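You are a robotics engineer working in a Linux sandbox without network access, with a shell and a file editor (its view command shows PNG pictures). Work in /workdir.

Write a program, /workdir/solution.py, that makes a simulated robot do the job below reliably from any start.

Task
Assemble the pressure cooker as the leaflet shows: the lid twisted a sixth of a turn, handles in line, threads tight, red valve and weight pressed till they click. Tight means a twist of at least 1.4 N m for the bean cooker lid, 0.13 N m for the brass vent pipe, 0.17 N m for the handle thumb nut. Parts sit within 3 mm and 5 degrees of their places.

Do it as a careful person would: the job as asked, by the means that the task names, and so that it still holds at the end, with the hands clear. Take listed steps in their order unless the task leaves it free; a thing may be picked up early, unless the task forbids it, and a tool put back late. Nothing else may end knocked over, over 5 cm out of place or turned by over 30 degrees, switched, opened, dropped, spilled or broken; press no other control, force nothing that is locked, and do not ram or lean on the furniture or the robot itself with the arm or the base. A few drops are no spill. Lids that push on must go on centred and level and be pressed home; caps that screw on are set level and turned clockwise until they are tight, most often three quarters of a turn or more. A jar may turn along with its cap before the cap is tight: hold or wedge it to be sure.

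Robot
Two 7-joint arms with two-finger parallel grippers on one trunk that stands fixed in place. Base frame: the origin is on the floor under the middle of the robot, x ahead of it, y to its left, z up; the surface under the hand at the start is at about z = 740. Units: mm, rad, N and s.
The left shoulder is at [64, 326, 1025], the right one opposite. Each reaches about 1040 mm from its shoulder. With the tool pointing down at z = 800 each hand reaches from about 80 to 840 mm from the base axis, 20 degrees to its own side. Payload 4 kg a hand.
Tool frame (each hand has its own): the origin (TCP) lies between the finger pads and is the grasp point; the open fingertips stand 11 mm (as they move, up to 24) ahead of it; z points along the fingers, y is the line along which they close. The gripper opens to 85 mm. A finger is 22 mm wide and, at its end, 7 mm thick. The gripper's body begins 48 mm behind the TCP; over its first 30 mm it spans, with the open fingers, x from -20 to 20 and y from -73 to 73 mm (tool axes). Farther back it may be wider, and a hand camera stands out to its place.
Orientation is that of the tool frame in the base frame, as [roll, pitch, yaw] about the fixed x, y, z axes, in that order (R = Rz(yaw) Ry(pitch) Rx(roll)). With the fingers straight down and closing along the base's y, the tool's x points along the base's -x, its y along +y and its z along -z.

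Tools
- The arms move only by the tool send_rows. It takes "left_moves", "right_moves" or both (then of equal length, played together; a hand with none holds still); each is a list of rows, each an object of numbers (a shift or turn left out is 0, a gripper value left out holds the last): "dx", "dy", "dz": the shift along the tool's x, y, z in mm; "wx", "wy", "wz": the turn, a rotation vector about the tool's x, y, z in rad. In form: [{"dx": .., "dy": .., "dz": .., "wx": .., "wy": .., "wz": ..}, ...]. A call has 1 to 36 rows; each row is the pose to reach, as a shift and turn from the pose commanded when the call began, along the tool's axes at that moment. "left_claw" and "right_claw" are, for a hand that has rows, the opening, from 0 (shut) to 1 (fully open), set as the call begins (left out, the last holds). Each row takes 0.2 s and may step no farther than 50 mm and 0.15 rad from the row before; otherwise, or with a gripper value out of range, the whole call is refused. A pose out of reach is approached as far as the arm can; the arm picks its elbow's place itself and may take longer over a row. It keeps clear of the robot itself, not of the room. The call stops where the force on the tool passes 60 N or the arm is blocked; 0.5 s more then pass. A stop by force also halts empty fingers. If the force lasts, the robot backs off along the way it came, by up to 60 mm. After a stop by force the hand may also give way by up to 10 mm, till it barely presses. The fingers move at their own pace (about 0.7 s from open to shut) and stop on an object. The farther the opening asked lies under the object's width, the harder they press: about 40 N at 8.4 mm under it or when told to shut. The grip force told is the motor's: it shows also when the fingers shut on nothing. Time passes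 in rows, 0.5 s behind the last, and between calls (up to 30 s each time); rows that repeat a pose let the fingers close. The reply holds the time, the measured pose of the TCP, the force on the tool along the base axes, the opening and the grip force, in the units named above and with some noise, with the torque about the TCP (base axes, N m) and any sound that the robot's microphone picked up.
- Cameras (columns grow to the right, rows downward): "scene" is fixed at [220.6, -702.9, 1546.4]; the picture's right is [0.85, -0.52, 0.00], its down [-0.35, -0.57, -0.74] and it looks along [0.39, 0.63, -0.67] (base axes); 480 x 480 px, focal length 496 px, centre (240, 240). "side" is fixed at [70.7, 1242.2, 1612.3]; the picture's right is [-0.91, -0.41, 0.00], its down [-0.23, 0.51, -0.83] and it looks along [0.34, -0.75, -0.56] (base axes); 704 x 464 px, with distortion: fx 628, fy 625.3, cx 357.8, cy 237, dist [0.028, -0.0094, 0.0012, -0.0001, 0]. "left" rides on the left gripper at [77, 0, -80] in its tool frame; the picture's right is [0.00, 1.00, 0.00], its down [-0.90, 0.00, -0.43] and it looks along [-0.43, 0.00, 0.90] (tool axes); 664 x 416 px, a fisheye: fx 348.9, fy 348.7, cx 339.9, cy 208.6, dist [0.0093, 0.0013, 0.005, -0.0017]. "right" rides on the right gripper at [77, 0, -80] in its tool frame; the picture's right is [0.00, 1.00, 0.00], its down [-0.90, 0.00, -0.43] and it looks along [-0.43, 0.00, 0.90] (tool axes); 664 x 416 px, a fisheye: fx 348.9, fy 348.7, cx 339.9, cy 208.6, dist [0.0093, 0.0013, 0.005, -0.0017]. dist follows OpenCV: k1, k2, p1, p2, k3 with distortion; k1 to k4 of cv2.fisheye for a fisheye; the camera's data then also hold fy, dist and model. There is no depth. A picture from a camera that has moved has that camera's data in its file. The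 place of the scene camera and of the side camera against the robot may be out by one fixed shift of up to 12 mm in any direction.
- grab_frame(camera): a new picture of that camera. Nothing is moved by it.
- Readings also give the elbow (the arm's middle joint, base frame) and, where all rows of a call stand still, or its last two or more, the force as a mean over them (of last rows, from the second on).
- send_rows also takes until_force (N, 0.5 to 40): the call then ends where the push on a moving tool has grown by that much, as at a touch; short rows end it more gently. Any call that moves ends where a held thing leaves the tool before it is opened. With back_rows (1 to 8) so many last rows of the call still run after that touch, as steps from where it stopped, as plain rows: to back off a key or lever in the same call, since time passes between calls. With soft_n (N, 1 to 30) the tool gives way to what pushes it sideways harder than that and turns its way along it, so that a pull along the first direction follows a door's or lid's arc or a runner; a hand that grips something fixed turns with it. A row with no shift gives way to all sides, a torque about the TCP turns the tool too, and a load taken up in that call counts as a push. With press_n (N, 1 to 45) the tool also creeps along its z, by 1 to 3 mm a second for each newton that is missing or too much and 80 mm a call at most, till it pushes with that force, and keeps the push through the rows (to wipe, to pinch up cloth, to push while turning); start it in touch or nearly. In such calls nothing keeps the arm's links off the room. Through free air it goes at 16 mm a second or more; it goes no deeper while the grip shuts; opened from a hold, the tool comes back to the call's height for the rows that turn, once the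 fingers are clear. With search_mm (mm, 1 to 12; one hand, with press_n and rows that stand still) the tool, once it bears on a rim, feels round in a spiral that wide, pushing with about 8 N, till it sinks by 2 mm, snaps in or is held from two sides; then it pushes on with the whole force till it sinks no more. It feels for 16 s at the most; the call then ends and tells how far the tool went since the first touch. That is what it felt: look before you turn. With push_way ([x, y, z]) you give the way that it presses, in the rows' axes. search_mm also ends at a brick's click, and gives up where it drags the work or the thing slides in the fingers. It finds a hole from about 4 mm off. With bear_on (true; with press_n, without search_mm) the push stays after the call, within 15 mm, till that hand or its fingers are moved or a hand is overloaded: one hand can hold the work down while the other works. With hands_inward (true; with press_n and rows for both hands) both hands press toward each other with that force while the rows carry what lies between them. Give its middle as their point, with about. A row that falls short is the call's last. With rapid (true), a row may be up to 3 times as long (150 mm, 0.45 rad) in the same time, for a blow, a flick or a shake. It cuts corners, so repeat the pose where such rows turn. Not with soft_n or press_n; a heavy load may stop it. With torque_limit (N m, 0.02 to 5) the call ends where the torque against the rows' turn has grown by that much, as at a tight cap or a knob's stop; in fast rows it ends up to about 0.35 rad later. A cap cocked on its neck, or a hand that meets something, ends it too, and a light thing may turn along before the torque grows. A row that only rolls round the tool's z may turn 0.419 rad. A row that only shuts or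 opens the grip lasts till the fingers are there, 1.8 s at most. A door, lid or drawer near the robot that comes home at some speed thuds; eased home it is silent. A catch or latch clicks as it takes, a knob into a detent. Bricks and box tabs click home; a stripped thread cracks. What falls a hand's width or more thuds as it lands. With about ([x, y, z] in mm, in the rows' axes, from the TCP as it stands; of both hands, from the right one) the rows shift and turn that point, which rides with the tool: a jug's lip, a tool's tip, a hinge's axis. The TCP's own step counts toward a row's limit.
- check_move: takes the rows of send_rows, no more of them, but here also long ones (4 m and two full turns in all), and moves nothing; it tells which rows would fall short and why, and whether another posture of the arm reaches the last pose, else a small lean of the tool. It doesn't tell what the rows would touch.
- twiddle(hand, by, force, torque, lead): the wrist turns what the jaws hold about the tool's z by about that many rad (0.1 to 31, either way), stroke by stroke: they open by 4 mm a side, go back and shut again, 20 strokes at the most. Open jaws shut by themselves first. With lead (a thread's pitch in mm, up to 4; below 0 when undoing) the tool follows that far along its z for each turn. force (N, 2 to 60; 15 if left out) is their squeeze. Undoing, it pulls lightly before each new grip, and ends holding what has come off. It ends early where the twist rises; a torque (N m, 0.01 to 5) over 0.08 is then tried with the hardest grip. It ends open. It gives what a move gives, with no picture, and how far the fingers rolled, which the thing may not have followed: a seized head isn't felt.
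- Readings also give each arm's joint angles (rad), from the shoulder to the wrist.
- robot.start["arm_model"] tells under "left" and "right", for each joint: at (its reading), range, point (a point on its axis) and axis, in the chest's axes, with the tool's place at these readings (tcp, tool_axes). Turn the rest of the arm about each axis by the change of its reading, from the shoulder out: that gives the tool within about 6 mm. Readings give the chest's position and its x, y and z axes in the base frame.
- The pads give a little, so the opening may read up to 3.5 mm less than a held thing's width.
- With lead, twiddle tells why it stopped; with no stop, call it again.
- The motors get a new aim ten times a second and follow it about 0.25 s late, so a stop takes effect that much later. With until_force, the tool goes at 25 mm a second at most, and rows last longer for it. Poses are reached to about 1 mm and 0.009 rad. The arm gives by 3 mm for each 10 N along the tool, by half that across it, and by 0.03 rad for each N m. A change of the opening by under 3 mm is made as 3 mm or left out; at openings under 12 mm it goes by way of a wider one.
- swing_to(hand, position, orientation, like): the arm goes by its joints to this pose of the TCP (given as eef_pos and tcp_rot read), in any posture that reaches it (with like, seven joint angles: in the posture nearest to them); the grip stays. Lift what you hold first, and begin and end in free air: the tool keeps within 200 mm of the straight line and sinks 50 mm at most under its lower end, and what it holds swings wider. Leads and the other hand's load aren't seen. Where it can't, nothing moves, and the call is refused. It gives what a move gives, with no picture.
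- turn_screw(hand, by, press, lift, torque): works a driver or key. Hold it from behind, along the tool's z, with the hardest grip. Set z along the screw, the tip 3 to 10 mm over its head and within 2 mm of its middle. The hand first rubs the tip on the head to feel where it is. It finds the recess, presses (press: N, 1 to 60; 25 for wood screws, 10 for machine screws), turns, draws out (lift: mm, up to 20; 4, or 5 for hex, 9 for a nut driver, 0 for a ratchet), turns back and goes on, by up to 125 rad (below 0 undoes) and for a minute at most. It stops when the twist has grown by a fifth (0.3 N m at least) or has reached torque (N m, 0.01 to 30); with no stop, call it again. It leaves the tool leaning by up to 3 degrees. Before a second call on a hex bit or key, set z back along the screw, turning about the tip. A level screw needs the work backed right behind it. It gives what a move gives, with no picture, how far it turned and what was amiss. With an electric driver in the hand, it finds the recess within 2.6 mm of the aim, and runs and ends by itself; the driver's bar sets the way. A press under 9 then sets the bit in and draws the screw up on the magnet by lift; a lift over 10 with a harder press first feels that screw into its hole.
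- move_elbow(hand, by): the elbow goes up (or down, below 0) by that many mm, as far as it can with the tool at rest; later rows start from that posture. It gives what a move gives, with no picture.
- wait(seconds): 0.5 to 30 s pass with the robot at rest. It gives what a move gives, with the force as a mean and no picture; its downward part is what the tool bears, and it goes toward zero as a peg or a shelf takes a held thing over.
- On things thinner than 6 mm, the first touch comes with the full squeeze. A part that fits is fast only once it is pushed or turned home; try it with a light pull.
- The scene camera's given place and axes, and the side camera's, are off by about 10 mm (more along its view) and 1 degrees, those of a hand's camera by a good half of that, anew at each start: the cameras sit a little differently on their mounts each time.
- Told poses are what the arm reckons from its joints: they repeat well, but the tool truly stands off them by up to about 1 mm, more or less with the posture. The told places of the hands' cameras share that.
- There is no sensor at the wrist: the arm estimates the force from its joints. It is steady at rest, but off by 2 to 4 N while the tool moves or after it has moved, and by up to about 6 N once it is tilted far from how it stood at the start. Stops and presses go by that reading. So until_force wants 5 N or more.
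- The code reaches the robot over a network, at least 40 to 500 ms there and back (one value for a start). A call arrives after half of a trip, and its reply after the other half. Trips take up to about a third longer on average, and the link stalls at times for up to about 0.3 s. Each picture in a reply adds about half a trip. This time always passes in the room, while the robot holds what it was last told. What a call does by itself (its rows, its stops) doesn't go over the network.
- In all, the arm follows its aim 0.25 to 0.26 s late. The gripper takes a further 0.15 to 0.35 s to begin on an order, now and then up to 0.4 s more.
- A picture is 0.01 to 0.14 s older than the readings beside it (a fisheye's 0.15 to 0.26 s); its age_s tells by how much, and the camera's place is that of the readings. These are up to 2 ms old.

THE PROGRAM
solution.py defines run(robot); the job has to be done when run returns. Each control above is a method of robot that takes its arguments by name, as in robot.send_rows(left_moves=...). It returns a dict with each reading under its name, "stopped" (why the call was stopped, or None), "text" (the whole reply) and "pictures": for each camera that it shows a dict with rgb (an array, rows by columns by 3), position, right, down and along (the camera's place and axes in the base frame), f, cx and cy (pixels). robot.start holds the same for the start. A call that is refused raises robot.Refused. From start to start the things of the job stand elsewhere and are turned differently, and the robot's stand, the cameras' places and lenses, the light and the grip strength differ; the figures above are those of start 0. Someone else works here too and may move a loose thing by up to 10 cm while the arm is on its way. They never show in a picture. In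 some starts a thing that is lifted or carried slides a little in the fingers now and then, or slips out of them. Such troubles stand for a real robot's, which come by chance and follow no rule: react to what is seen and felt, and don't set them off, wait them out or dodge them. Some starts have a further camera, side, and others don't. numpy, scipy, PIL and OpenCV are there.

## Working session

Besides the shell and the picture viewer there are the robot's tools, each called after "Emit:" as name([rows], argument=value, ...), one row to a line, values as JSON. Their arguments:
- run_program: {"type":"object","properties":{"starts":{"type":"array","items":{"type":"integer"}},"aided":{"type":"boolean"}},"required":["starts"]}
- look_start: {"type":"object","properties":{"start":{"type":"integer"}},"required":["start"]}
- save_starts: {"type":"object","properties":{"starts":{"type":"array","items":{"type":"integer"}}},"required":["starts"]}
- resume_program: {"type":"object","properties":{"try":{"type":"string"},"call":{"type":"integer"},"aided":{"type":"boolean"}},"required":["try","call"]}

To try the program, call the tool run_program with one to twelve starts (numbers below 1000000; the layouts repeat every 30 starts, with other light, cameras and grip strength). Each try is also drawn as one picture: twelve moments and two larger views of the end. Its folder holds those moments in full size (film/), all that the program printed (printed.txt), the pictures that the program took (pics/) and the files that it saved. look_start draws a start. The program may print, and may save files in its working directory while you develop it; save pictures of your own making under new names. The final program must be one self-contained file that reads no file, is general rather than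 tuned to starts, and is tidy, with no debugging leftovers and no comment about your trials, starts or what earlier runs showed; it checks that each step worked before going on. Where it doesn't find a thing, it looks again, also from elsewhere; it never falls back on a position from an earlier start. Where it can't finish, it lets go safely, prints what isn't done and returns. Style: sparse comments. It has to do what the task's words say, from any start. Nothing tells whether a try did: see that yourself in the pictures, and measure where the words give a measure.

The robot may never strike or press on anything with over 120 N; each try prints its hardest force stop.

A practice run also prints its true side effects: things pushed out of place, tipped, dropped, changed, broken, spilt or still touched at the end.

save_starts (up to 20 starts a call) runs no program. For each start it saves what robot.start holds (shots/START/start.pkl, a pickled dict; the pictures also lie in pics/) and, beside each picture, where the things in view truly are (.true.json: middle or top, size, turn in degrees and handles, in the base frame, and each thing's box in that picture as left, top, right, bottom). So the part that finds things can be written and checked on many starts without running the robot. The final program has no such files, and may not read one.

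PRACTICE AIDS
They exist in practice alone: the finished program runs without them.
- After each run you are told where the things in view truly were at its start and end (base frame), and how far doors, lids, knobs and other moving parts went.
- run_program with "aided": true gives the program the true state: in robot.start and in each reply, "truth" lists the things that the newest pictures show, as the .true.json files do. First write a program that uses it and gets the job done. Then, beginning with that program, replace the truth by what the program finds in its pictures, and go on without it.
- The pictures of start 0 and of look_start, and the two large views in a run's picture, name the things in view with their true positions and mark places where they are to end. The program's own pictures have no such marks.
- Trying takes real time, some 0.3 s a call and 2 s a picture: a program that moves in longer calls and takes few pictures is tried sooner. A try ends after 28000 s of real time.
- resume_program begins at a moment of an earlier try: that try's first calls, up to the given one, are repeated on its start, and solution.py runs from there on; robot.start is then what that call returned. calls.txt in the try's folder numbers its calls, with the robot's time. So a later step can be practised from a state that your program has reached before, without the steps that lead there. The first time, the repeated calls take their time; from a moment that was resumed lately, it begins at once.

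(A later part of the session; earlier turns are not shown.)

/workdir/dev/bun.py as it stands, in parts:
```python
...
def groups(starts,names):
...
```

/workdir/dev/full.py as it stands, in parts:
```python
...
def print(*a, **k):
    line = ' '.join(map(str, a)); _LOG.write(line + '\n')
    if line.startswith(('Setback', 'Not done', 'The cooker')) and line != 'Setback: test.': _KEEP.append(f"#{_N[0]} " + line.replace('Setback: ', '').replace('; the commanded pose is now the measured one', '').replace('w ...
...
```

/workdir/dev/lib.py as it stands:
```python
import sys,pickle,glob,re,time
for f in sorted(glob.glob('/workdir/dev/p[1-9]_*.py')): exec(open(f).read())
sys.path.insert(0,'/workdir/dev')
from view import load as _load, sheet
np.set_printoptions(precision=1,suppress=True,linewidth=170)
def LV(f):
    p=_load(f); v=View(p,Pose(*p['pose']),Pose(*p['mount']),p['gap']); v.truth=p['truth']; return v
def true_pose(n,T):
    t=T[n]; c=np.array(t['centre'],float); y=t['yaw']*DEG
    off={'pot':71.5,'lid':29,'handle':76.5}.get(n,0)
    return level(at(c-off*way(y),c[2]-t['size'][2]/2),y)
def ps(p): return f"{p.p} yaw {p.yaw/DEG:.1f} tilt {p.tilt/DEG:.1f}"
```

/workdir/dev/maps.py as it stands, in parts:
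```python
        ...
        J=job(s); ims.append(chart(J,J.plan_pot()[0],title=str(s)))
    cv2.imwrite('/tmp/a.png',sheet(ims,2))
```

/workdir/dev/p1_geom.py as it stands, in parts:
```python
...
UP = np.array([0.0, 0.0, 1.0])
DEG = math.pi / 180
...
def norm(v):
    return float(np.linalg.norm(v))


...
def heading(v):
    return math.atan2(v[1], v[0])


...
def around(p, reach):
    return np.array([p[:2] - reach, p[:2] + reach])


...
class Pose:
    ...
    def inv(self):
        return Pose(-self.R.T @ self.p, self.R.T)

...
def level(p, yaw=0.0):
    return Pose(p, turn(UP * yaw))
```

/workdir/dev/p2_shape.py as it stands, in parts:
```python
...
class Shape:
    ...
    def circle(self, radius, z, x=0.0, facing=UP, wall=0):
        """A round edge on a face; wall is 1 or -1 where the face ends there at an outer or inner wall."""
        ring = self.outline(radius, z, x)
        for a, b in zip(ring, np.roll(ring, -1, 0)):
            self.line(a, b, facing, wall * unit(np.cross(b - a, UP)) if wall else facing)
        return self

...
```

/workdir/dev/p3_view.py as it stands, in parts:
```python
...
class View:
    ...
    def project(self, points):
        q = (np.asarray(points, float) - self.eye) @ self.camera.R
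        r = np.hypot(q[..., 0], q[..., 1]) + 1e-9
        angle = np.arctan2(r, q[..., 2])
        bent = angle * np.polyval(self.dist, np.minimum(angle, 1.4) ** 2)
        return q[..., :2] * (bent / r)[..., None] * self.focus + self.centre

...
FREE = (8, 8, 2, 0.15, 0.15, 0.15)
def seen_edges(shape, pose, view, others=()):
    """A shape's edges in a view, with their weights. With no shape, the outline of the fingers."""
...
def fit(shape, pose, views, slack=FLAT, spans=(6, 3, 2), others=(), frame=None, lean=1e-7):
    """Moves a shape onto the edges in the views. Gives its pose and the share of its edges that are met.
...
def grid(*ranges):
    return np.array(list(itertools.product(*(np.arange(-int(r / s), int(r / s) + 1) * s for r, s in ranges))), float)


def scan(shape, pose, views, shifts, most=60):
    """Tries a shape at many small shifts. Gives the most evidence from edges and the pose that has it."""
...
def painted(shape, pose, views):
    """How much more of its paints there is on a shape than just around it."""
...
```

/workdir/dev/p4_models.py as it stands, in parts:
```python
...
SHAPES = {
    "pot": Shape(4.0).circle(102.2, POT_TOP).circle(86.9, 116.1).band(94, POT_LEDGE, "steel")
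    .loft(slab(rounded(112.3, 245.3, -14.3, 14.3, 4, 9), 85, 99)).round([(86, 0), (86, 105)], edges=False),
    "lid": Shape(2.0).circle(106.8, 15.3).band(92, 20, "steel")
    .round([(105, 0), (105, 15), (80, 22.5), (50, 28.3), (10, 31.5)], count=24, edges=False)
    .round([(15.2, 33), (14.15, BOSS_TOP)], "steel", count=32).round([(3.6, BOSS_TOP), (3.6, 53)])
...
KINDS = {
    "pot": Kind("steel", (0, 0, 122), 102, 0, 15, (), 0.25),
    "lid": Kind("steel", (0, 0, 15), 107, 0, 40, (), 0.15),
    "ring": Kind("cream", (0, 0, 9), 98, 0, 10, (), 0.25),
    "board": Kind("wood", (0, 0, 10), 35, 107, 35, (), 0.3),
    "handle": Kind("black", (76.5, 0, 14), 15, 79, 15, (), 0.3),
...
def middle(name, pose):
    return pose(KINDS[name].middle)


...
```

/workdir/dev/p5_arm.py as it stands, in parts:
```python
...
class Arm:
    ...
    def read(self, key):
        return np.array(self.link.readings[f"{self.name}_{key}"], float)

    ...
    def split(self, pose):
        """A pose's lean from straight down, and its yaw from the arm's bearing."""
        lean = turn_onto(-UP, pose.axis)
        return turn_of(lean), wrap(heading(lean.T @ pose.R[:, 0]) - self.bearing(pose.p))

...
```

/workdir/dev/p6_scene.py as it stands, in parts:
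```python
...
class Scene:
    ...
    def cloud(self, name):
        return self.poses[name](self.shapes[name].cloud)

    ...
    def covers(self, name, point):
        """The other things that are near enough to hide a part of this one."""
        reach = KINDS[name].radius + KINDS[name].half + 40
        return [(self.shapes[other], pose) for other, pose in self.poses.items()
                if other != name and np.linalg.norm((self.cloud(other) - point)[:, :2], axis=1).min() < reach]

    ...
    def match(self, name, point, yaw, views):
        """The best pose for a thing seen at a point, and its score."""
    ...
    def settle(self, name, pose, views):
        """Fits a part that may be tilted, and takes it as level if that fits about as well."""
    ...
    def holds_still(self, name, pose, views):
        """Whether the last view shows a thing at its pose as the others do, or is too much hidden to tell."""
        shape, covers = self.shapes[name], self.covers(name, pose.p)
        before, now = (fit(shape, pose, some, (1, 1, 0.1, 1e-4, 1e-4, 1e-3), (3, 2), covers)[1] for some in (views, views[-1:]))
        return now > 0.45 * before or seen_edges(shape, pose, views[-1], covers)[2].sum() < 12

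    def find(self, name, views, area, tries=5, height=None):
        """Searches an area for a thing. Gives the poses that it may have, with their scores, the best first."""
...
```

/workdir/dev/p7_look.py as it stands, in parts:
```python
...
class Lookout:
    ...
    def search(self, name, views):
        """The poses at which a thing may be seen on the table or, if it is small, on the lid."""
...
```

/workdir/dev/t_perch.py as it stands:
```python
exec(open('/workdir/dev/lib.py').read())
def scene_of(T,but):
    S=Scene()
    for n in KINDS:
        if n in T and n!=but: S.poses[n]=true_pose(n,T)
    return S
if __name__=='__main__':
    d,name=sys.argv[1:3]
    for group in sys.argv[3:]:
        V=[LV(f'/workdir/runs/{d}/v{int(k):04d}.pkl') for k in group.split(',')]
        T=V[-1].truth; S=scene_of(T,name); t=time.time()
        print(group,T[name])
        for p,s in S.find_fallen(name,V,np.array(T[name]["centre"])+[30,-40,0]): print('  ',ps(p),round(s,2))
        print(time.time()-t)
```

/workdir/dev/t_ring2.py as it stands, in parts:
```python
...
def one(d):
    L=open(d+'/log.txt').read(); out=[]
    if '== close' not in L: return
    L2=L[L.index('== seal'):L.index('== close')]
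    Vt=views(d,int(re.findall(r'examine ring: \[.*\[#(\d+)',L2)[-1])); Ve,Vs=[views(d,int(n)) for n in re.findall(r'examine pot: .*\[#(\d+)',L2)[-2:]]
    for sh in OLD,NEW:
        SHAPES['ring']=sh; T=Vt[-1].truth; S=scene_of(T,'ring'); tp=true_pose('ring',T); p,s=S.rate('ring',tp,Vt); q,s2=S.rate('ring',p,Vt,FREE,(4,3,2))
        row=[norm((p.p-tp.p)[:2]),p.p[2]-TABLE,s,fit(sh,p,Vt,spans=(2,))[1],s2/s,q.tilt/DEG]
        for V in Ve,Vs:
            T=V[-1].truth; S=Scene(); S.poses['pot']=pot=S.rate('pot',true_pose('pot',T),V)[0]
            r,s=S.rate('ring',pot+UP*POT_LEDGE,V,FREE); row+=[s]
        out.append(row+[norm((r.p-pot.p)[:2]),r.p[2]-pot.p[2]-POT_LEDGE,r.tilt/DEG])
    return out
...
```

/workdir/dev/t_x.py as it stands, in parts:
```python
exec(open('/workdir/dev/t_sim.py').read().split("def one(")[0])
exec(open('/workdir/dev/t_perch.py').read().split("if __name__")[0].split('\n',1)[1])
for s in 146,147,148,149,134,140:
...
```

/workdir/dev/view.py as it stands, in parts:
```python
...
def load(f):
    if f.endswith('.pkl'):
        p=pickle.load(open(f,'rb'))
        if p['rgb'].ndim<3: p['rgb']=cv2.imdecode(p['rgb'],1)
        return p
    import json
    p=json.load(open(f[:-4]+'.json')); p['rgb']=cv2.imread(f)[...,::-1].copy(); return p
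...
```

```bash
cd /workdir; cat dev/p2_shape.py | sed -n 1,113p; cat dev/p3_view.py
```

```text
# ---------------------------------------------------------------- shapes

def rounded(x0, x1, y0, y1, r0, r1):
    """A rectangle's outline with corners of radius r0 at x0 and r1 at x1."""
    corners = (x1 - r1, y1 - r1, r1), (x0 + r0, y1 - r0, r0), (x0 + r0, y0 + r0, r0), (x1 - r1, y0 + r1, r1)
    return [(x + r * math.cos(a), y + r * math.sin(a))
            for k, (x, y, r) in enumerate(corners) for a in (k + np.linspace(0, 1, 7 if r else 1)) * math.pi / 2]


def slab(outline, *heights):
    return [[(x, y, z) for x, y in outline] for z in heights]


class Shape:
    """Convex pieces, for hiding, and samples on their edges and painted faces, for matching."""

    def __init__(self, spacing=1.5):
        self.spacing, self.pieces, self.rows, self.faces = spacing, [], [], collections.defaultdict(list)

    def line(self, a, b, n1, n2, sharp=True):
        count = max(1, round(norm(b - a) / self.spacing))
        for s in (np.arange(count) + 0.5) / count:
            self.rows.append(np.r_[a + (b - a) * s, unit(b - a), n1, n2, sharp, norm(b - a) / count])

    def loft(self, rings, paint=None, edges=True):
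        rings = np.array(rings, float)
        ahead = np.roll(rings, -1, 1)
        sides = unit(np.cross(ahead[:-1] - rings[:-1], rings[1:] - rings[:-1]))
        top = unit(np.cross(rings[0] - rings[0, 0], ahead[0] - rings[0, 0]).sum(0))
        normals = np.r_[sides.reshape(-1, 3), [-top, top]]
        points = np.r_[rings[:-1].reshape(-1, 3), [rings[0, 0], rings[-1, 0]]]
        self.pieces.append((normals, (normals * points).sum(1), rings.reshape(-1, 3)))
        for k, i in np.ndindex(*rings.shape[:2]) if edges else ():
            below, above = sides[k - 1, i] if k else -top, sides[k, i] if k < len(sides) else top
            self.line(rings[k, i], ahead[k, i], below, above, below @ above < 0.85)
            if k < len(sides):
                self.line(rings[k, i], rings[k + 1, i], sides[k, i - 1], above, sides[k, i - 1] @ above < 0.6)
            if paint and k < len(sides):
                self.faces[paint].append(np.r_[(rings[k:k + 2, i] + ahead[k:k + 2, i]).mean(0) / 2, above])
            if paint and k in (0, len(sides)):
                self.faces[paint].append(np.r_[0.65 * rings[k, i] + 0.35 * rings[k].mean(0), top if k else -top])
        return self

    def outline(self, radius, z, x=0.0, count=None):
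        count = count or int(np.clip(2 * math.pi * radius / self.spacing, 20, 120))
        a = (np.arange(count) + 0.5) * 2 * math.pi / count
        return np.c_[np.cos(a), np.sin(a), 0 * a] * radius / math.cos(math.pi / count) + [x, 0, z]

    def round(self, profile, paint=None, x=0.0, count=20, edges=True):
        return self.loft([self.outline(r, z, x, count) for r, z in profile], paint, edges)

    def box(self, xs, ys, zs, paint=None, edges=True):
        return self.loft(slab(rounded(*sorted(xs), *sorted(ys), 0, 0), *zs), paint, edges)

    def circle(self, radius, z, x=0.0, facing=UP, wall=0):
        """A round edge on a face; wall is 1 or -1 where the face ends there at an outer or inner wall."""
        ring = self.outline(radius, z, x)
        for a, b in zip(ring, np.roll(ring, -1, 0)):
            self.line(a, b, facing, wall * unit(np.cross(b - a, UP)) if wall else facing)
        return self

    def band(self, radius, z, paint):
        self.faces[paint] += [np.r_[point, UP] for point in self.outline(radius, z)]
        return self

    def plus(self, other, place):
        both, rows = Shape(self.spacing), np.array(other.rows)
        rows[:, :12] = np.hstack([place(rows[:, :3])] + [rows[:, k:k + 3] @ place.R.T for k in (3, 6, 9)])
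        both.pieces = self.pieces + [(n @ place.R.T, d + n @ place.R.T @ place.p, place(c)) for n, d, c in other.pieces]
        both.rows, both.faces = np.r_[self.rows, rows], self.faces
        return both

    def crosswise(self):
        """The shape with only those edges that tell a shift along x."""
        shape = Shape(self.spacing)
        shape.pieces, shape.rows = self.pieces, [row for row in self.rows if abs(row[3]) < 0.9]
        return shape

    def hides(self, eye, points, grow=-0.2):
        hidden = np.zeros(len(points), bool)
        for normals, offsets, _ in self.pieces:
            inside = offsets + grow - points @ normals.T
            closing = (eye - points) @ normals.T
            t = inside / np.where(np.abs(closing) < 1e-9, 1e-9, closing)
            hidden |= np.where(closing < 0, t, 0).max(1, initial=0) < np.where(closing >= 0, t, 1).min(1, initial=1)
        return hidden

    def edges(self, eye):
        """The edges seen from a point: places, directions, lengths, and the way outward where they are outline."""
        rows = self.rows = np.asarray(self.rows)
        sight = unit(eye - rows[:, :3])
        a, b = (sight * rows[:, 6:9]).sum(1), (sight * rows[:, 9:12]).sum(1)
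        outward = unit(rows[:, 6:9] * np.abs(b)[:, None] + rows[:, 9:12] * np.abs(a)[:, None]) * (a * b < 0)[:, None]
        keep = (a * b < 0) | ((rows[:, 12] > 0) & (np.minimum(a, b) > 0.12))
        keep[keep] = ~self.hides(eye, rows[keep, :3])
        return rows[keep, :3], rows[keep, 3:6], rows[keep, 13], outward[keep]

    def cloud(self):
        """Points all over the surface."""
        parts = [np.asarray(rows)[:, :3] for rows in (self.rows, *self.faces.values())]
        for normals, offsets, corners in self.pieces:
            step = np.clip(np.ptp(corners, axis=0).max() / 12, 2.2, 4.5)
            lattice = np.array(list(itertools.product(*map(np.arange, corners.min(0) + 1, corners.max(0), [step] * 3))))
            depth = offsets - lattice @ normals.T
            i, k = np.nonzero((depth < 1.01 * step) & (depth.min(1) > 0)[:, None])
            skin = lattice[i] + normals[k] * depth[i, k, None]
            parts += [corners, skin[(skin @ normals.T - offsets).max(1) < 0.1]]
        points = np.concatenate(parts)
        return points[np.unique(np.round(points / self.spacing), axis=0, return_index=True)[1]]


# ---------------------------------------------------------------- the fingers and the camera

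# A paint's warmth (red over green) and yellowness, as logarithms against the table's, and their spreads.
PAINTS = {"table": (0.0, 0.0, 0.06, 0.05), "steel": (0.17, -0.07, 0.06, 0.06), "black": (0.18, -0.09, 0.07, 0.07),
          "cream": (0.19, -0.01, 0.05, 0.05), "wood": (0.43, -0.02, 0.06, 0.06), "orange": (0.68, -0.07, 0.08, 0.07),
          "red": (1.25, -1.07, 0.23, 0.23), "brass": (0.32, 0.72, 0.13, 0.25)}


def tip_reach(gap):
    """How far the fingertips stand ahead of the TCP."""
    return -32.7 + math.sqrt(57.15 ** 2 - (gap / 2 - 5.6) ** 2)


@functools.lru_cache(64)
def finger_shape(gap, edges=False):
    shape, tip = Shape(1.0), tip_reach(gap)
    pad = rounded(tip - 37.7, tip, -11, 11, 0, 4.95)
    for s in (-1, 1):
        def ys(a, b):
            return sorted(s * (0.503 * gap - 0.2 + y) for y in (a, b))
        shape.loft([[(x, y, z) for z, x in pad] for y in ys(0.24, 6.96)], edges=edges)
        shape.box((-8, 8), ys(6.96, 16), (tip - 45, tip - 7), edges=False)
        shape.box((-20, 20), ys(0, 48), (tip - 90, tip - 40.7), edges=False)
    shape.rows = [row for row in shape.rows if row[2] > tip - 33.7]
    return shape


def edge_field(rgb, blur):
    """Edge strength and doubled edge direction at each pixel."""
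    soft = cv2.GaussianBlur(rgb, (0, 0), blur)
    gy, gx = np.gradient(soft, axis=(0, 1))
    field = np.dstack([(gy * gy - gx * gx).sum(2), -2 * (gx * gy).sum(2)])
    floor = ((9 + 0.075 * soft.mean(2)) / (0.8 + blur)) ** 2
    return (field / (floor + np.linalg.norm(field, axis=2))[..., None]).astype(np.float32)


class View:
    """A hand camera's picture; the camera's pose has x to the right, y down and z ahead."""

    def __init__(self, picture, tool, mount, gap, load=None):
        self.rgb = cv2.GaussianBlur(picture["rgb"].astype(np.float32), (0, 0), 0.6)
        self.focus = np.array([picture["f"], picture.get("fy", picture["f"])])
        self.centre = np.array([picture["cx"], picture["cy"]])
        self.dist = np.r_[np.asarray(picture["dist"])[3::-1], 1.0]
        self.tool, self.camera, self.gap = tool, tool @ mount, gap
        self.held = [(SHAPES[load.name], tool @ load.pose)] if load else []

    @property
    def eye(self):
        return self.camera.p

    def project(self, points):
        q = (np.asarray(points, float) - self.eye) @ self.camera.R
        r = np.hypot(q[..., 0], q[..., 1]) + 1e-9
        angle = np.arctan2(r, q[..., 2])
        bent = angle * np.polyval(self.dist, np.minimum(angle, 1.4) ** 2)
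        return q[..., :2] * (bent / r)[..., None] * self.focus + self.centre

    def ray(self, pixels):
        q = (np.asarray(pixels, float) - self.centre) / self.focus
        angle = bent = np.hypot(q[..., 0], q[..., 1]) + 1e-9
        for _ in range(4):
            angle = bent / np.polyval(self.dist, angle ** 2)
        return np.concatenate([q * (np.sin(angle) / bent)[..., None], np.cos(angle)[..., None]], -1) @ self.camera.R.T

    def within(self, pixels, margin=4):
        return ((pixels > margin) & (pixels < np.array(self.rgb.shape[1::-1]) - 1 - margin)).all(-1)

    def shows(self, points, grow=0.8):
        points, back = np.atleast_2d(points), self.tool.inv
        return self.within(self.project(points)) & ~finger_shape(self.gap).hides(back(self.eye), back(points), grow)

    def sample(self, pixels, image=None):
        places = np.asarray(pixels, np.float32)
        return cv2.remap(self.rgb if image is None else image, places[..., 0], places[..., 1], cv2.INTER_LINEAR,
                         borderMode=cv2.BORDER_REPLICATE)

    def free(self):
        """A picture that is 1 where the camera sees past the fingers."""
        height, width = self.rgb.shape[:2]
        pixels = np.dstack(np.meshgrid(np.linspace(0, width, width // 4), np.linspace(0, height, height // 4)))
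        free = self.shows(self.eye + 300 * self.ray(pixels.reshape(-1, 2)), 3.0).reshape(pixels.shape[:2])
        return cv2.resize(free.astype(np.float32), (width, height))

    def field(self):
        return edge_field(self.rgb, 1.3)

    def wide_field(self):
        return cv2.GaussianBlur(self.field, (0, 0), 3.5) * self.free[..., None]

    def roughly_shows(self, points, along):
        """For each of many outlines, the evidence from edges within some pixels of it."""
        pixels = self.project(points)
        x, y = np.moveaxis(unit(self.project(points + along * 0.1) - pixels), -1, 0)
        a, b = (ndimage.map_coordinates(self.wide_field[..., k], pixels.T[::-1], order=0).T for k in (0, 1))
        return (a * (x * x - y * y) + b * 2 * x * y).mean(-1)

    def table(self):
        """The table's colour, which is the bluest wide surface."""
        colours = self.rgb[::4, ::4].reshape(-1, 3)
        colours = colours[(colours.max(1) < 250) & (colours.min(1) > 45)]
        if len(colours) < 100:
            return np.array([146.0, 170.0, 178.0])
        blue = (colours[:, 2] - colours[:, 0]) / (colours.sum(1) + 30)
        return np.median(colours[np.abs(blue - np.quantile(blue, 0.88, method="lower")) < 0.02], 0)

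    def paint(self, name, pixels):
        """How much the colour at each pixel is like a paint."""
        red, green, blue = np.moveaxis(np.log((self.sample(pixels) + 8) / (self.table + 8)), -1, 0)
        a, b, a_spread, b_spread = PAINTS[name]
        off = ((red - green - a) / a_spread) ** 2 + ((2 * green - red - blue - b) / b_spread) ** 2
        like = 1 / (1 + off ** 2 / 16)
        dark = np.clip(0.5 - 3 * (red + 0.35), 0, 1)
        return like * (dark if name == "black" else 1 - 0.5 * dark if name in ("steel", "cream") else 1)

    def steps(self, points, along, span):
        """The strongest colour steps across edges: their distances in pixels, strengths, and pixels per mm."""
        across = unit(np.cross(points - self.eye, along))
        pixels = self.project(points)
        tangent = unit(self.project(points + along * 0.1) - pixels)
        normal = np.c_[-tangent[:, 1], tangent[:, 0]]
        scale = ((self.project(points + across * 0.1) - pixels) * normal).sum(1) * 10
        s = np.arange(-span - 1.5, span + 1.51, 0.5)
        line = pixels[:, None] + normal[:, None] * s[:, None]
        colours = sum(self.sample(line + tangent[:, None] * t) for t in (-0.9, 0, 0.9)) / 3
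        g = np.linalg.norm(colours[:, 3:] - colours[:, :-3], axis=2)
        g /= 12 + 0.05 * (colours[:, 3:] + colours[:, :-3]).mean(2)
        a, b, c = g[:, :-2], g[:, 1:-1], g[:, 2:]
        peak = np.where((b > a) & (b >= c), b * b / (1 + b * b), 0)
        place = (s[2:-3] + 0.25) + 0.25 * np.clip((a - c) / np.minimum(a - 2 * b + c, -1e-9), -1, 1)
        best = np.argsort(-peak, 1)[:, :4]
        return np.take_along_axis(place, best, 1), np.take_along_axis(peak, best, 1), across * scale[:, None]


# ---------------------------------------------------------------- matching shapes to pictures

FLAT = (8, 8, 0.7, 1e-4, 1e-4, 0.1)
FREE = (8, 8, 2, 0.15, 0.15, 0.15)


def seen_edges(shape, pose, view, others=()):
    """A shape's edges in a view, with their weights. With no shape, the outline of the fingers."""
    points, along, length, outward = (shape or finger_shape(view.gap, True)).edges(pose.inv(view.eye))
    points, along = pose(points), along @ pose.R.T
    sight = points - view.eye
    weight = length * np.linalg.norm(np.cross(along, sight), axis=1) / (sight ** 2).sum(1) * view.focus[0] / 3
    weight = np.minimum(weight, 2) * np.where(outward.any(1), 1, 0.7 if shape else 0)
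    keep = (view.shows(points) if shape else view.within(view.project(points))) & (weight > 0)
    for other, place in (o for o in (*others, *view.held) if o[0] is not shape):
        keep[keep] = ~other.hides(place.inv(view.eye), place.inv(points[keep]), -0.4)
    return points[keep], along[keep], weight[keep], outward[keep] @ pose.R.T


def pull(places, strengths, moved, width):
    """Each sample's soft choice among its steps: the distance left in pixels, and how well it is met."""
    left = places - moved[:, None]
    w = strengths * np.exp(-0.5 * (left / width) ** 2)
    sharp = w * w + 1e-12
    return (sharp * left).sum(1) / sharp.sum(1), w.max(1)


def fit(shape, pose, views, slack=FLAT, spans=(6, 3, 2), others=(), frame=None, lean=1e-7):
    """Moves a shape onto the edges in the views. Gives its pose and the share of its edges that are met.

    slack says how far it may shift and turn along the frame's axes, and lean how far the camera of the views
    may turn about the TCP. Others may hide it.
    """
    frame = block_diag(*[np.eye(3) if frame is None else frame] * 2, np.eye(3))
    stiff = frame @ np.diag(np.r_[slack, [lean] * 3] ** -2.0) @ frame.T
    gone, score = np.zeros(9), 0.0
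    for span in spans:
        found = []
        for view in views:
            points, along, weight, _ = seen_edges(shape, pose, view, others)
            if len(points) > 3:
                places, strengths, across = view.steps(points, along, span)
                J = np.c_[across, np.cross(points - pose.p, across), np.cross(across, points - view.tool.p) @ view.tool.R]
                found.append((places, strengths, J, weight))
        if sum(len(f[0]) for f in found) < 20:
            return pose, 0.0
        places, strengths, J, weight = map(np.concatenate, zip(*found))
        step = np.zeros(9)
        for width in np.geomspace(span * 0.6, max(0.6, span * 0.2), 7):
            left, met = pull(places, strengths, J @ step, width)
            Jw = J.T * (met * weight)
            step += np.linalg.solve(Jw @ J + stiff, Jw @ left - stiff @ (gone + step))
        pose, gone = (pose + step[:3]).turned(step[3:6]), gone + step
        for view in views:
            view.camera = view.camera.turned(view.tool.R @ step[6:], view.tool.p)
        score = np.average(pull(places, strengths, J @ step, 0.8)[1], weights=weight)
    return pose, float(score)


def grid(*ranges):
    return np.array(list(itertools.product(*(np.arange(-int(r / s), int(r / s) + 1) * s for r, s in ranges))), float)


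def scan(shape, pose, views, shifts, most=60):
    """Tries a shape at many small shifts. Gives the most evidence from edges and the pose that has it."""
    total = np.zeros(len(shifts))
    for view in views:
        points, along, weight, _ = seen_edges(shape, pose, view)
        if len(points) > 8:
            pick = np.searchsorted(np.cumsum(weight), (np.arange(most) + 0.5) / most * weight.sum())
            points, pixels = points[pick], view.project(points[pick])
            x, y = unit(view.project(points + along[pick] * 0.1) - pixels).T
            rates = view.project(points + np.eye(3)[:, None]) - pixels
            field = view.sample(pixels + np.tensordot(shifts, rates, 1), view.field)
            total += (field[..., 0] * (x * x - y * y) + field[..., 1] * 2 * x * y - 0.15).mean(1) * weight.sum()
    return total.max(), pose + shifts[np.argmax(total)]


def best_scan(shape, poses, views, shifts, most=60):
    return max((scan(shape, pose, views, shifts, most) for pose in poses), key=lambda t: t[0])[1]


def painted(shape, pose, views):
    """How much more of its paints there is on a shape than just around it."""
    gains = []
    for view, (paint, faces) in itertools.product(views, shape.faces.items()):
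        eye, faces = pose.inv(view.eye), np.asarray(faces)
        inside = faces[(unit(eye - faces[:, :3]) * faces[:, 3:]).sum(1) > 0.4, :3]
        inside = pose(inside[~shape.hides(eye, inside)])
        rim, _, _, outward = seen_edges(shape, pose, view)
        around = (rim + 3 * outward)[outward.any(1)]
        inside, around = inside[view.shows(inside)], around[~shape.hides(eye, pose.inv(around), 1.5)]
        inside, around = (view.paint(paint, view.project(p)[None])[0] if len(p) else [0] for p in (inside, around))
        gains.extend(inside - np.mean(around))
    return max(0.0, np.mean(gains or [0]))
```

```bash
cd /workdir; export OMP_NUM_THREADS=1; cat dev/view.py | head -40; cat > /tmp/r.py <<'EOF'
exec(open('/workdir/dev/t_perch.py').read().split("if __name__")[0])
def views(d,n): return [LV(f) for f in [f for f in sorted(glob.glob(d+'/v*.pkl')) if int(f[-8:-4])<=n][-3:]]
d='/workdir/runs/058_start196'; tiles=[]
for n in (252,307):
    V=views(d,n); T=V[-1].truth; S=scene_of(T,'nut'); c=np.array(T['nut']['centre']); print(T['nut'])
    r=S.find('nut',V,around(c,18),2,751)
    for p,s in r: print(n,ps(p),heading(p.axis)/DEG,middle('nut',p),s,fit(SHAPES['nut'],p,V,FREE,(2,))[1],painted(SHAPES['nut'],p,V),S.holds_still('nut',p,V))
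    fs=[f for f in sorted(glob.glob(d+'/v*.pkl')) if int(f[-8:-4])<=n][-3:]
    for v,f in zip(V,fs):
        im=_load(f)['rgb']; u=v.project(c[None])[0].astype(int); t=cv2.resize(im[max(u[1]-45,0):u[1]+45,max(u[0]-45,0):u[0]+45],(360,360),interpolation=cv2.INTER_CUBIC); t=np.ascontiguousarray(t)
        e=seen_edges(SHAPES['nut'],r[0][0],v,[]); 
        for q,ok in zip(v.project(e[0]),e[2]):
            if ok: cv2.circle(t,tuple(((q-u+45+0.5)*4).astype(int).tolist()),1,(255,0,0),-1)
        tiles.append(t)
from PIL import Image
Image.fromarray(np.vstack([np.hstack(tiles[:3]),np.hstack(tiles[3:])])).save('/tmp/a.png')
EOF
python3 /tmp/r.py
```

```text
import sys,pickle;sys.path.insert(0,'/workdir/dev')
from cam import *
def load(f):
    if f.endswith('.pkl'):
        p=pickle.load(open(f,'rb'))
        if p['rgb'].ndim<3: p['rgb']=cv2.imdecode(p['rgb'],1)
        return p
    import json
    p=json.load(open(f[:-4]+'.json')); p['rgb']=cv2.imread(f)[...,::-1].copy(); return p
def sheet(ims,cols):
    h=max(i.shape[0] for i in ims);w=max(i.shape[1] for i in ims)
    rows=(len(ims)+cols-1)//cols; S=np.zeros((rows*h,cols*w,3),np.uint8)
    for k,i in enumerate(ims): S[k//cols*h:k//cols*h+i.shape[0],k%cols*w:k%cols*w+i.shape[1]]=i
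    return S
if __name__=='__main__':
    out=sys.argv[1];cols=int(sys.argv[2]);sc=float(sys.argv[3]);ims=[]
    crop=None
    for f in sys.argv[4:]:
        if f.startswith('c='): crop=[int(v) for v in f[2:].split(',')] if f[2:] else None; continue
        im=load(f)['rgb'][...,::-1]
        if crop: im=im[crop[1]:crop[3],crop[0]:crop[2]]
        im=cv2.resize(im,None,fx=sc,fy=sc,interpolation=cv2.INTER_CUBIC if sc>1 else cv2.INTER_AREA)
        cv2.putText(im,f.split('/')[-1][:-4],(3,12),0,0.45,(0,255,255),1); ims.append(im)
    cv2.imwrite(out,sheet(ims,cols))
{'name': 'handle thumb nut', 'centre': [716.0, -259.0, 752.0], 'size': [25.0, 24.0, 12.0], 'yaw': -150.0, 'tilt': 90, 'foot_top_z': [735.0, 769.0]}
252 [ 718.7 -264.9  750.4] yaw 140.0 tilt 88.5 120.84877885788022 [ 715.6 -259.8  750.6] 0.17815599 0.2975224817882679 0.32286862 True
252 [ 718.8 -261.8  745.8] yaw 154.0 tilt 23.9 159.0255289400701 [ 716.5 -260.9  751.3] 0.13097702 0.16807413121339237 0.45984036 True
{'name': 'handle thumb nut', 'centre': [716.0, -259.0, 752.0], 'size': [25.0, 24.0, 12.0], 'yaw': -150.0, 'tilt': 90, 'foot_top_z': [735.0, 769.0]}
307 [ 712.7 -255.   750.9] yaw 132.3 tilt 90.9 -59.33677755752414 [ 715.8 -260.2  750.8] 0.18925601 0.3220912648940378 0.3450888 True
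```

View /tmp/a.png

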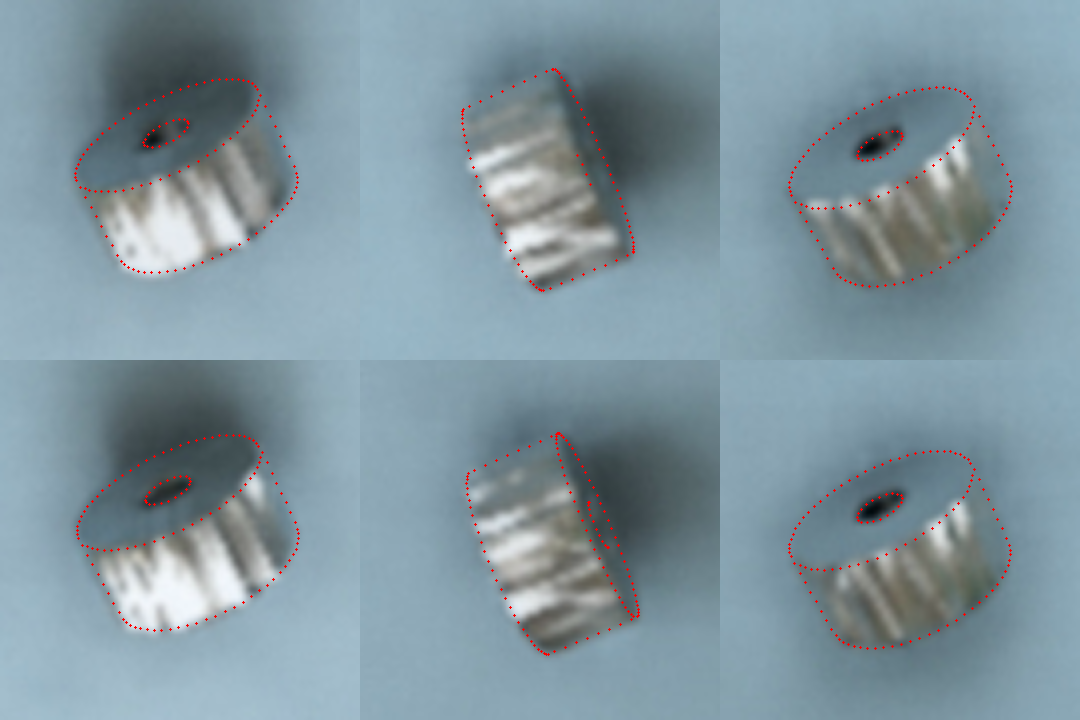

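```bash
cd /workdir; export OMP_NUM_THREADS=1; cat > dev/t_cand.py <<'EOF'
# collects candidates of small parts from the close looks of past runs
exec(open('/workdir/dev/t_perch.py').read().split("if __name__")[0])
from multiprocessing import Pool
def vfiles(d,n): return [f for f in sorted(glob.glob(d+'/v*.pkl')) if n-9<int(f[-8:-4])<=n][-3:]
def jobs():
    for d in sorted(glob.glob('/workdir/runs/04[69]_*')+glob.glob('/workdir/runs/05[16-9]_*')+glob.glob('/workdir/runs/06*')):
        try: L=open(d+'/log.txt').read().split('\n')
        except: continue
        for l in L:
            m=re.match(r'   examine (nut|weight|valve|pipe|washer): (.*)\[#(\d+) ',l)
            if m:
                g=re.search(r'(?:guess |^)\[ *([-\d.]+) +([-\d.]+) +([-\d.]+) *\] yaw ([-\d.]+) tilt ([-\d.]+)',m[2])
                yield d,m[1],int(m[3]),np.array(g.groups(),float),'NONE' in l
def one(a):
    d,name,n,g,none=a
    fs=vfiles(d,n)
    if len(fs)<2: return []
    V=[LV(f) for f in fs]; T=V[-1].truth; S=scene_of(T,name)
    point=g[:3]+UP*KINDS[name].middle[2]*math.cos(g[4]*DEG)
    S.taken=lambda *a:False
    out=[]
    found=S.find(name,V,around(point,24),3,point[2])
    if g[4]<1: found.append(S.settle(name,level(g[:3],g[3]*DEG),V))
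    for p,s in found:
        c=p(SHAPES[name].cloud); err=norm((c.min(0)+c.max(0))/2-T[name]['centre'])
        out.append(dict(d=d,name=name,n=n,fs=fs,pose=(p.p,p.R),score=float(s),err=err,none=none,ttilt=T[name].get('tilt',0)))
    return out
if __name__=='__main__':
    J=list(jobs()); print(len(J),sum(j[4] for j in J),flush=True)
    J=[j for j in J if j[4] or j[1]=='nut' or j[2]%3==0]; print(len(J),flush=True)
    R=[r for rs in Pool(2).map(one,J,4) for r in rs]; pickle.dump(R,open('/workdir/dev/cands.pkl','wb')); print(len(R))
EOF
time python3 dev/t_cand.py
```

```text
910 207
521
793
real	2m40.804s
user	5m3.475s
sys	0m1.584s
```

```bash
cd /workdir; export OMP_NUM_THREADS=1; cat > dev/t_feat.py <<'EOF'
exec(open('/workdir/dev/t_perch.py').read().split("if __name__")[0])
from multiprocessing import Pool
R=pickle.load(open('/workdir/dev/cands.pkl','rb'))
def inside(S,name,p):
    c=p(SHAPES[name].cloud[::5]); hit=np.zeros(len(c),bool)
    for o,q in S.poses.items():
        x=q.inv(c)
        for n,d,_ in SHAPES[o].pieces: hit|=(x@n.T-d).max(1)<1
    return hit.mean()
def one(r):
    V=[LV(f) for f in r['fs']]; name=r['name']; p=Pose(*r['pose']); T=V[-1].truth; S=scene_of(T,name); sh=SHAPES[name]; cov=S.covers(name,p.p)
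    stiff=(1e-3,)*3+(1e-4,)*3
    e=fit(sh,p,V,stiff,(2,),cov)[1]; ev=[fit(sh,p,[v],stiff,(2,),cov)[1] for v in V]
    peak=scan(sh,p,V,grid((1,.5),(1,.5),(0,1)))[0]
    g=grid((12,1),(12,1),(0,1)); g=g[np.linalg.norm(g,axis=1)>7]
    side=scan(sh,p,V,g)[0]; W=sum(seen_edges(sh,p,v)[2].sum() for v in V)+1e-9
    return dict(r,e=e,emin=min(ev),paint=painted(sh,p,V),peak=peak/W+.15,side=side/W+.15,W=W,ins=inside(S,name,p),tilt=p.tilt/DEG,z=p(sh.cloud)[:,2].min(),mid=middle(name,p))
R=Pool(2).map(one,R,8); pickle.dump(R,open('/workdir/dev/feats.pkl','wb'))
EOF
time python3 dev/t_feat.py; cat > /tmp/q.py <<'EOF'
import pickle,numpy as np
np.set_printoptions(precision=0,suppress=True)
R=pickle.load(open('/workdir/dev/feats.pkl','rb'))
def show(r): print(r['d'][-12:].replace('start',''),r['n'],' '.join(f"{k} {r[k]:.2f}" for k in ('score','e','emin','paint','peak','side','ins')),f"W {r['W']:.0f} tilt {r['tilt']:.0f} z {r['z']:.0f} err {r['err']:.0f}",r['mid'][:2])
for name in ('nut','weight','valve','pipe','washer'):
    T=[r for r in R if r['name']==name and r['err']<4]; F=[r for r in R if r['name']==name and r['err']>25]
    best={}
    for r in T:
        k=r['d'],r['n']
        if k not in best or r['score']>best[k]['score']: best[k]=r
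    T=sorted(best.values(),key=lambda r:r['score']); F.sort(key=lambda r:-r['score'])
    print('==',name,len(T),len(F))
    for r in T[:12 if name=='nut' else 3]: show(r)
    print('-- false')
    for r in F[:14 if name=='nut' else 3]: show(r)
EOF
python3 /tmp/q.py
```

```text
== nut 155 119
058_196 1220 score 0.12 e 0.15 emin 0.09 paint 0.35 peak 0.18 side 0.09 ins 0.00 W 231 tilt 42 z 740 err 3 [ 717. -262.]
058_196 264 score 0.14 e 0.18 emin 0.12 paint 0.42 peak 0.19 side 0.10 ins 0.00 W 230 tilt 27 z 740 err 3 [ 717. -261.]
058_196 823 score 0.17 e 0.29 emin 0.20 paint 0.36 peak 0.29 side 0.14 ins 0.00 W 206 tilt 88 z 738 err 2 [ 716. -260.]
058_196 817 score 0.18 e 0.28 emin 0.21 paint 0.44 peak 0.27 side 0.13 ins 0.00 W 213 tilt 90 z 738 err 2 [ 716. -260.]
058_196 252 score 0.18 e 0.29 emin 0.24 paint 0.32 peak 0.29 side 0.14 ins 0.00 W 195 tilt 89 z 738 err 2 [ 716. -260.]
058_196 301 score 0.18 e 0.32 emin 0.26 paint 0.26 peak 0.33 side 0.14 ins 0.00 W 222 tilt 92 z 738 err 2 [ 716. -260.]
058_196 811 score 0.18 e 0.31 emin 0.26 paint 0.32 peak 0.31 side 0.14 ins 0.00 W 215 tilt 91 z 738 err 2 [ 716. -260.]
058_196 782 score 0.18 e 0.30 emin 0.25 paint 0.40 peak 0.30 side 0.14 ins 0.00 W 213 tilt 90 z 738 err 2 [ 716. -260.]
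058_196 1051 score 0.18 e 0.30 emin 0.24 paint 0.35 peak 0.32 side 0.12 ins 0.00 W 214 tilt 90 z 739 err 1 [ 716. -260.]
058_196 1100 score 0.18 e 0.30 emin 0.27 paint 0.41 peak 0.31 side 0.14 ins 0.00 W 212 tilt 90 z 738 err 2 [ 715. -260.]
058_196 519 score 0.18 e 0.29 emin 0.24 paint 0.45 peak 0.30 side 0.12 ins 0.00 W 210 tilt 90 z 738 err 2 [ 716. -260.]
058_196 634 score 0.18 e 0.31 emin 0.26 paint 0.34 peak 0.32 side 0.16 ins 0.00 W 196 tilt 92 z 738 err 1 [ 716. -260.]
-- false
058_194 414 score 0.50 e 0.66 emin 0.00 paint 0.30 peak 0.28 side 0.25 ins 1.00 W 241 tilt 0 z 765 err 130 [ 564. -246.]
058_194 479 score 0.49 e 0.63 emin 0.00 paint 0.30 peak 0.29 side 0.25 ins 1.00 W 242 tilt 0 z 765 err 131 [ 564. -246.]
058_194 401 score 0.49 e 0.63 emin 0.00 paint 0.28 peak 0.31 side 0.27 ins 1.00 W 216 tilt 0 z 765 err 131 [ 564. -246.]
058_194 453 score 0.48 e 0.61 emin 0.00 paint 0.30 peak 0.29 side 0.27 ins 1.00 W 242 tilt 0 z 765 err 131 [ 564. -246.]
058_194 466 score 0.47 e 0.61 emin 0.00 paint 0.30 peak 0.29 side 0.26 ins 1.00 W 242 tilt 0 z 765 err 131 [ 564. -246.]
058_194 479 score 0.46 e 0.64 emin 0.00 paint 0.30 peak 0.29 side 0.25 ins 1.00 W 243 tilt 0 z 766 err 130 [ 564. -247.]
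058_194 427 score 0.45 e 0.58 emin 0.00 paint 0.30 peak 0.29 side 0.25 ins 1.00 W 242 tilt 0 z 765 err 131 [ 564. -246.]
058_194 440 score 0.45 e 0.59 emin 0.00 paint 0.29 peak 0.29 side 0.26 ins 1.00 W 241 tilt 0 z 765 err 131 [ 564. -246.]
058_194 401 score 0.34 e 0.48 emin 0.17 paint 0.29 peak 0.40 side 0.21 ins 0.90 W 219 tilt 28 z 764 err 130 [ 565. -246.]
058_196 1189 score 0.33 e 0.47 emin 0.25 paint 0.28 peak 0.32 side 0.23 ins 0.90 W 244 tilt 25 z 753 err 118 [ 600. -244.]
058_196 347 score 0.28 e 0.53 emin 0.39 paint 0.26 peak 0.15 side 0.16 ins 0.48 W 187 tilt 93 z 848 err 432 [434.  50.]
058_194 414 score 0.27 e 0.37 emin 0.18 paint 0.31 peak 0.34 side 0.16 ins 0.84 W 242 tilt 30 z 765 err 129 [ 565. -247.]
058_196 750 score 0.27 e 0.48 emin 0.32 paint 0.23 peak 0.17 side 0.16 ins 0.63 W 190 tilt 93 z 848 err 366 [492.  10.]
058_194 466 score 0.22 e 0.31 emin 0.27 paint 0.27 peak 0.33 side 0.17 ins 0.62 W 247 tilt 33 z 768 err 129 [ 569. -247.]
== weight 65 35
058_186 767 score 0.16 e 0.44 emin 0.38 paint 0.47 peak 0.56 side 0.15 ins 0.00 W 407 tilt 84 z 737 err 2 [ 591. -536.]
058_186 648 score 0.17 e 0.43 emin 0.28 paint 0.52 peak 0.54 side 0.14 ins 0.00 W 404 tilt 84 z 737 err 1 [ 530. -508.]
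058_186 733 score 0.18 e 0.48 emin 0.40 paint 0.49 peak 0.57 side 0.13 ins 0.00 W 401 tilt 84 z 737 err 1 [ 530. -507.]
-- false
058_186 696 score 0.10 e 0.23 emin 0.20 paint 0.15 peak 0.36 side 0.20 ins 0.53 W 481 tilt 163 z 889 err 497 [583. -39.]
s/046_6 1204 score 0.09 e 0.16 emin 0.11 paint 0.36 peak 0.12 side 0.07 ins 0.00 W 390 tilt 70 z 742 err 1681 [ 890. -124.]
s/046_6 1043 score 0.09 e 0.19 emin 0.12 paint 0.25 peak 0.16 side 0.12 ins 0.00 W 358 tilt 78 z 741 err 85 [ 890. -137.]
== valve 36 9
057_187 70 score 0.19 e 0.31 emin 0.01 paint 0.43 peak 0.35 side 0.08 ins 0.00 W 150 tilt 88 z 739 err 2 [511.   1.]
/046_13 618 score 0.51 e 0.51 emin 0.47 paint 0.90 peak 0.64 side 0.14 ins 0.00 W 254 tilt 180 z 739 err 1 [587. 489.]
s/046_0 447 score 0.52 e 0.52 emin 0.47 paint 0.88 peak 0.66 side 0.07 ins 0.00 W 290 tilt 180 z 739 err 1 [ 545. -515.]
-- false
057_187 70 score 0.02 e 0.06 emin 0.01 paint 0.00 peak 0.08 side 0.05 ins 0.00 W 143 tilt 41 z 740 err 28 [542.  -3.]
/046_13 612 score 0.01 e 0.05 emin 0.01 paint 0.00 peak 0.09 side 0.07 ins 0.00 W 171 tilt 23 z 738 err 59 [615. 437.]
/046_13 612 score 0.00 e 0.01 emin 0.01 paint 0.00 peak -0.01 side 0.03 ins 0.00 W 173 tilt 0 z 740 err 39 [595. 451.]
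== pipe 58 16
056_168 507 score 0.37 e 0.50 emin 0.46 paint 0.63 peak 0.56 side 0.11 ins 0.02 W 335 tilt 80 z 740 err 2 [ 446. -297.]
s/046_5 741 score 0.40 e 0.55 emin 0.48 paint 0.53 peak 0.64 side 0.21 ins 0.00 W 280 tilt 0 z 739 err 1 [ 526. -495.]
051_128 516 score 0.43 e 0.55 emin 0.38 paint 0.62 peak 0.66 side 0.17 ins 0.00 W 285 tilt 0 z 739 err 2 [ 540. -631.]
-- false
s/046_3 141 score 0.08 e 0.15 emin 0.08 paint 0.35 peak 0.15 side 0.10 ins 0.00 W 321 tilt 97 z 741 err 26 [ 680. -330.]
s/046_3 180 score 0.07 e 0.12 emin 0.11 paint 0.37 peak 0.11 side 0.10 ins 0.00 W 290 tilt 114 z 741 err 29 [ 676. -329.]
051_125 468 score 0.06 e 0.14 emin 0.12 paint 0.14 peak 0.15 side 0.09 ins 0.47 W 307 tilt 96 z 741 err 41 [ 439. -302.]
== washer 33 3
s/046_9 528 score 0.22 e 0.29 emin 0.03 paint 0.58 peak 0.37 side 0.12 ins 0.11 W 172 tilt 0 z 758 err 1 [ 561. -111.]
057_186 522 score 0.31 e 0.33 emin 0.30 paint 0.83 peak 0.52 side 0.15 ins 0.11 W 203 tilt 0 z 757 err 1 [ 495. -247.]
057_179 393 score 0.34 e 0.36 emin 0.36 paint 0.82 peak 0.54 side 0.12 ins 0.13 W 204 tilt 0 z 758 err 1 [ 465. -195.]
-- false
s/046_9 528 score 0.05 e 0.23 emin 0.09 paint 0.01 peak 0.19 side 0.28 ins 0.54 W 114 tilt 89 z 739 err 44 [ 528. -138.]
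058_189 553 score 0.00 e 0.01 emin 0.01 paint 0.00 peak 0.01 side 0.03 ins 0.39 W 213 tilt 0 z 750 err 34 [ 553. -166.]
s/046_0 579 score 0.00 e 0.00 emin 0.00 paint 0.00 peak 0.00 side 0.06 ins 0.00 W 239 tilt 0 z 740 err 33 [ 556. -360.]
real	0m47.079s
user	1m28.047s
sys	0m3.796s
```

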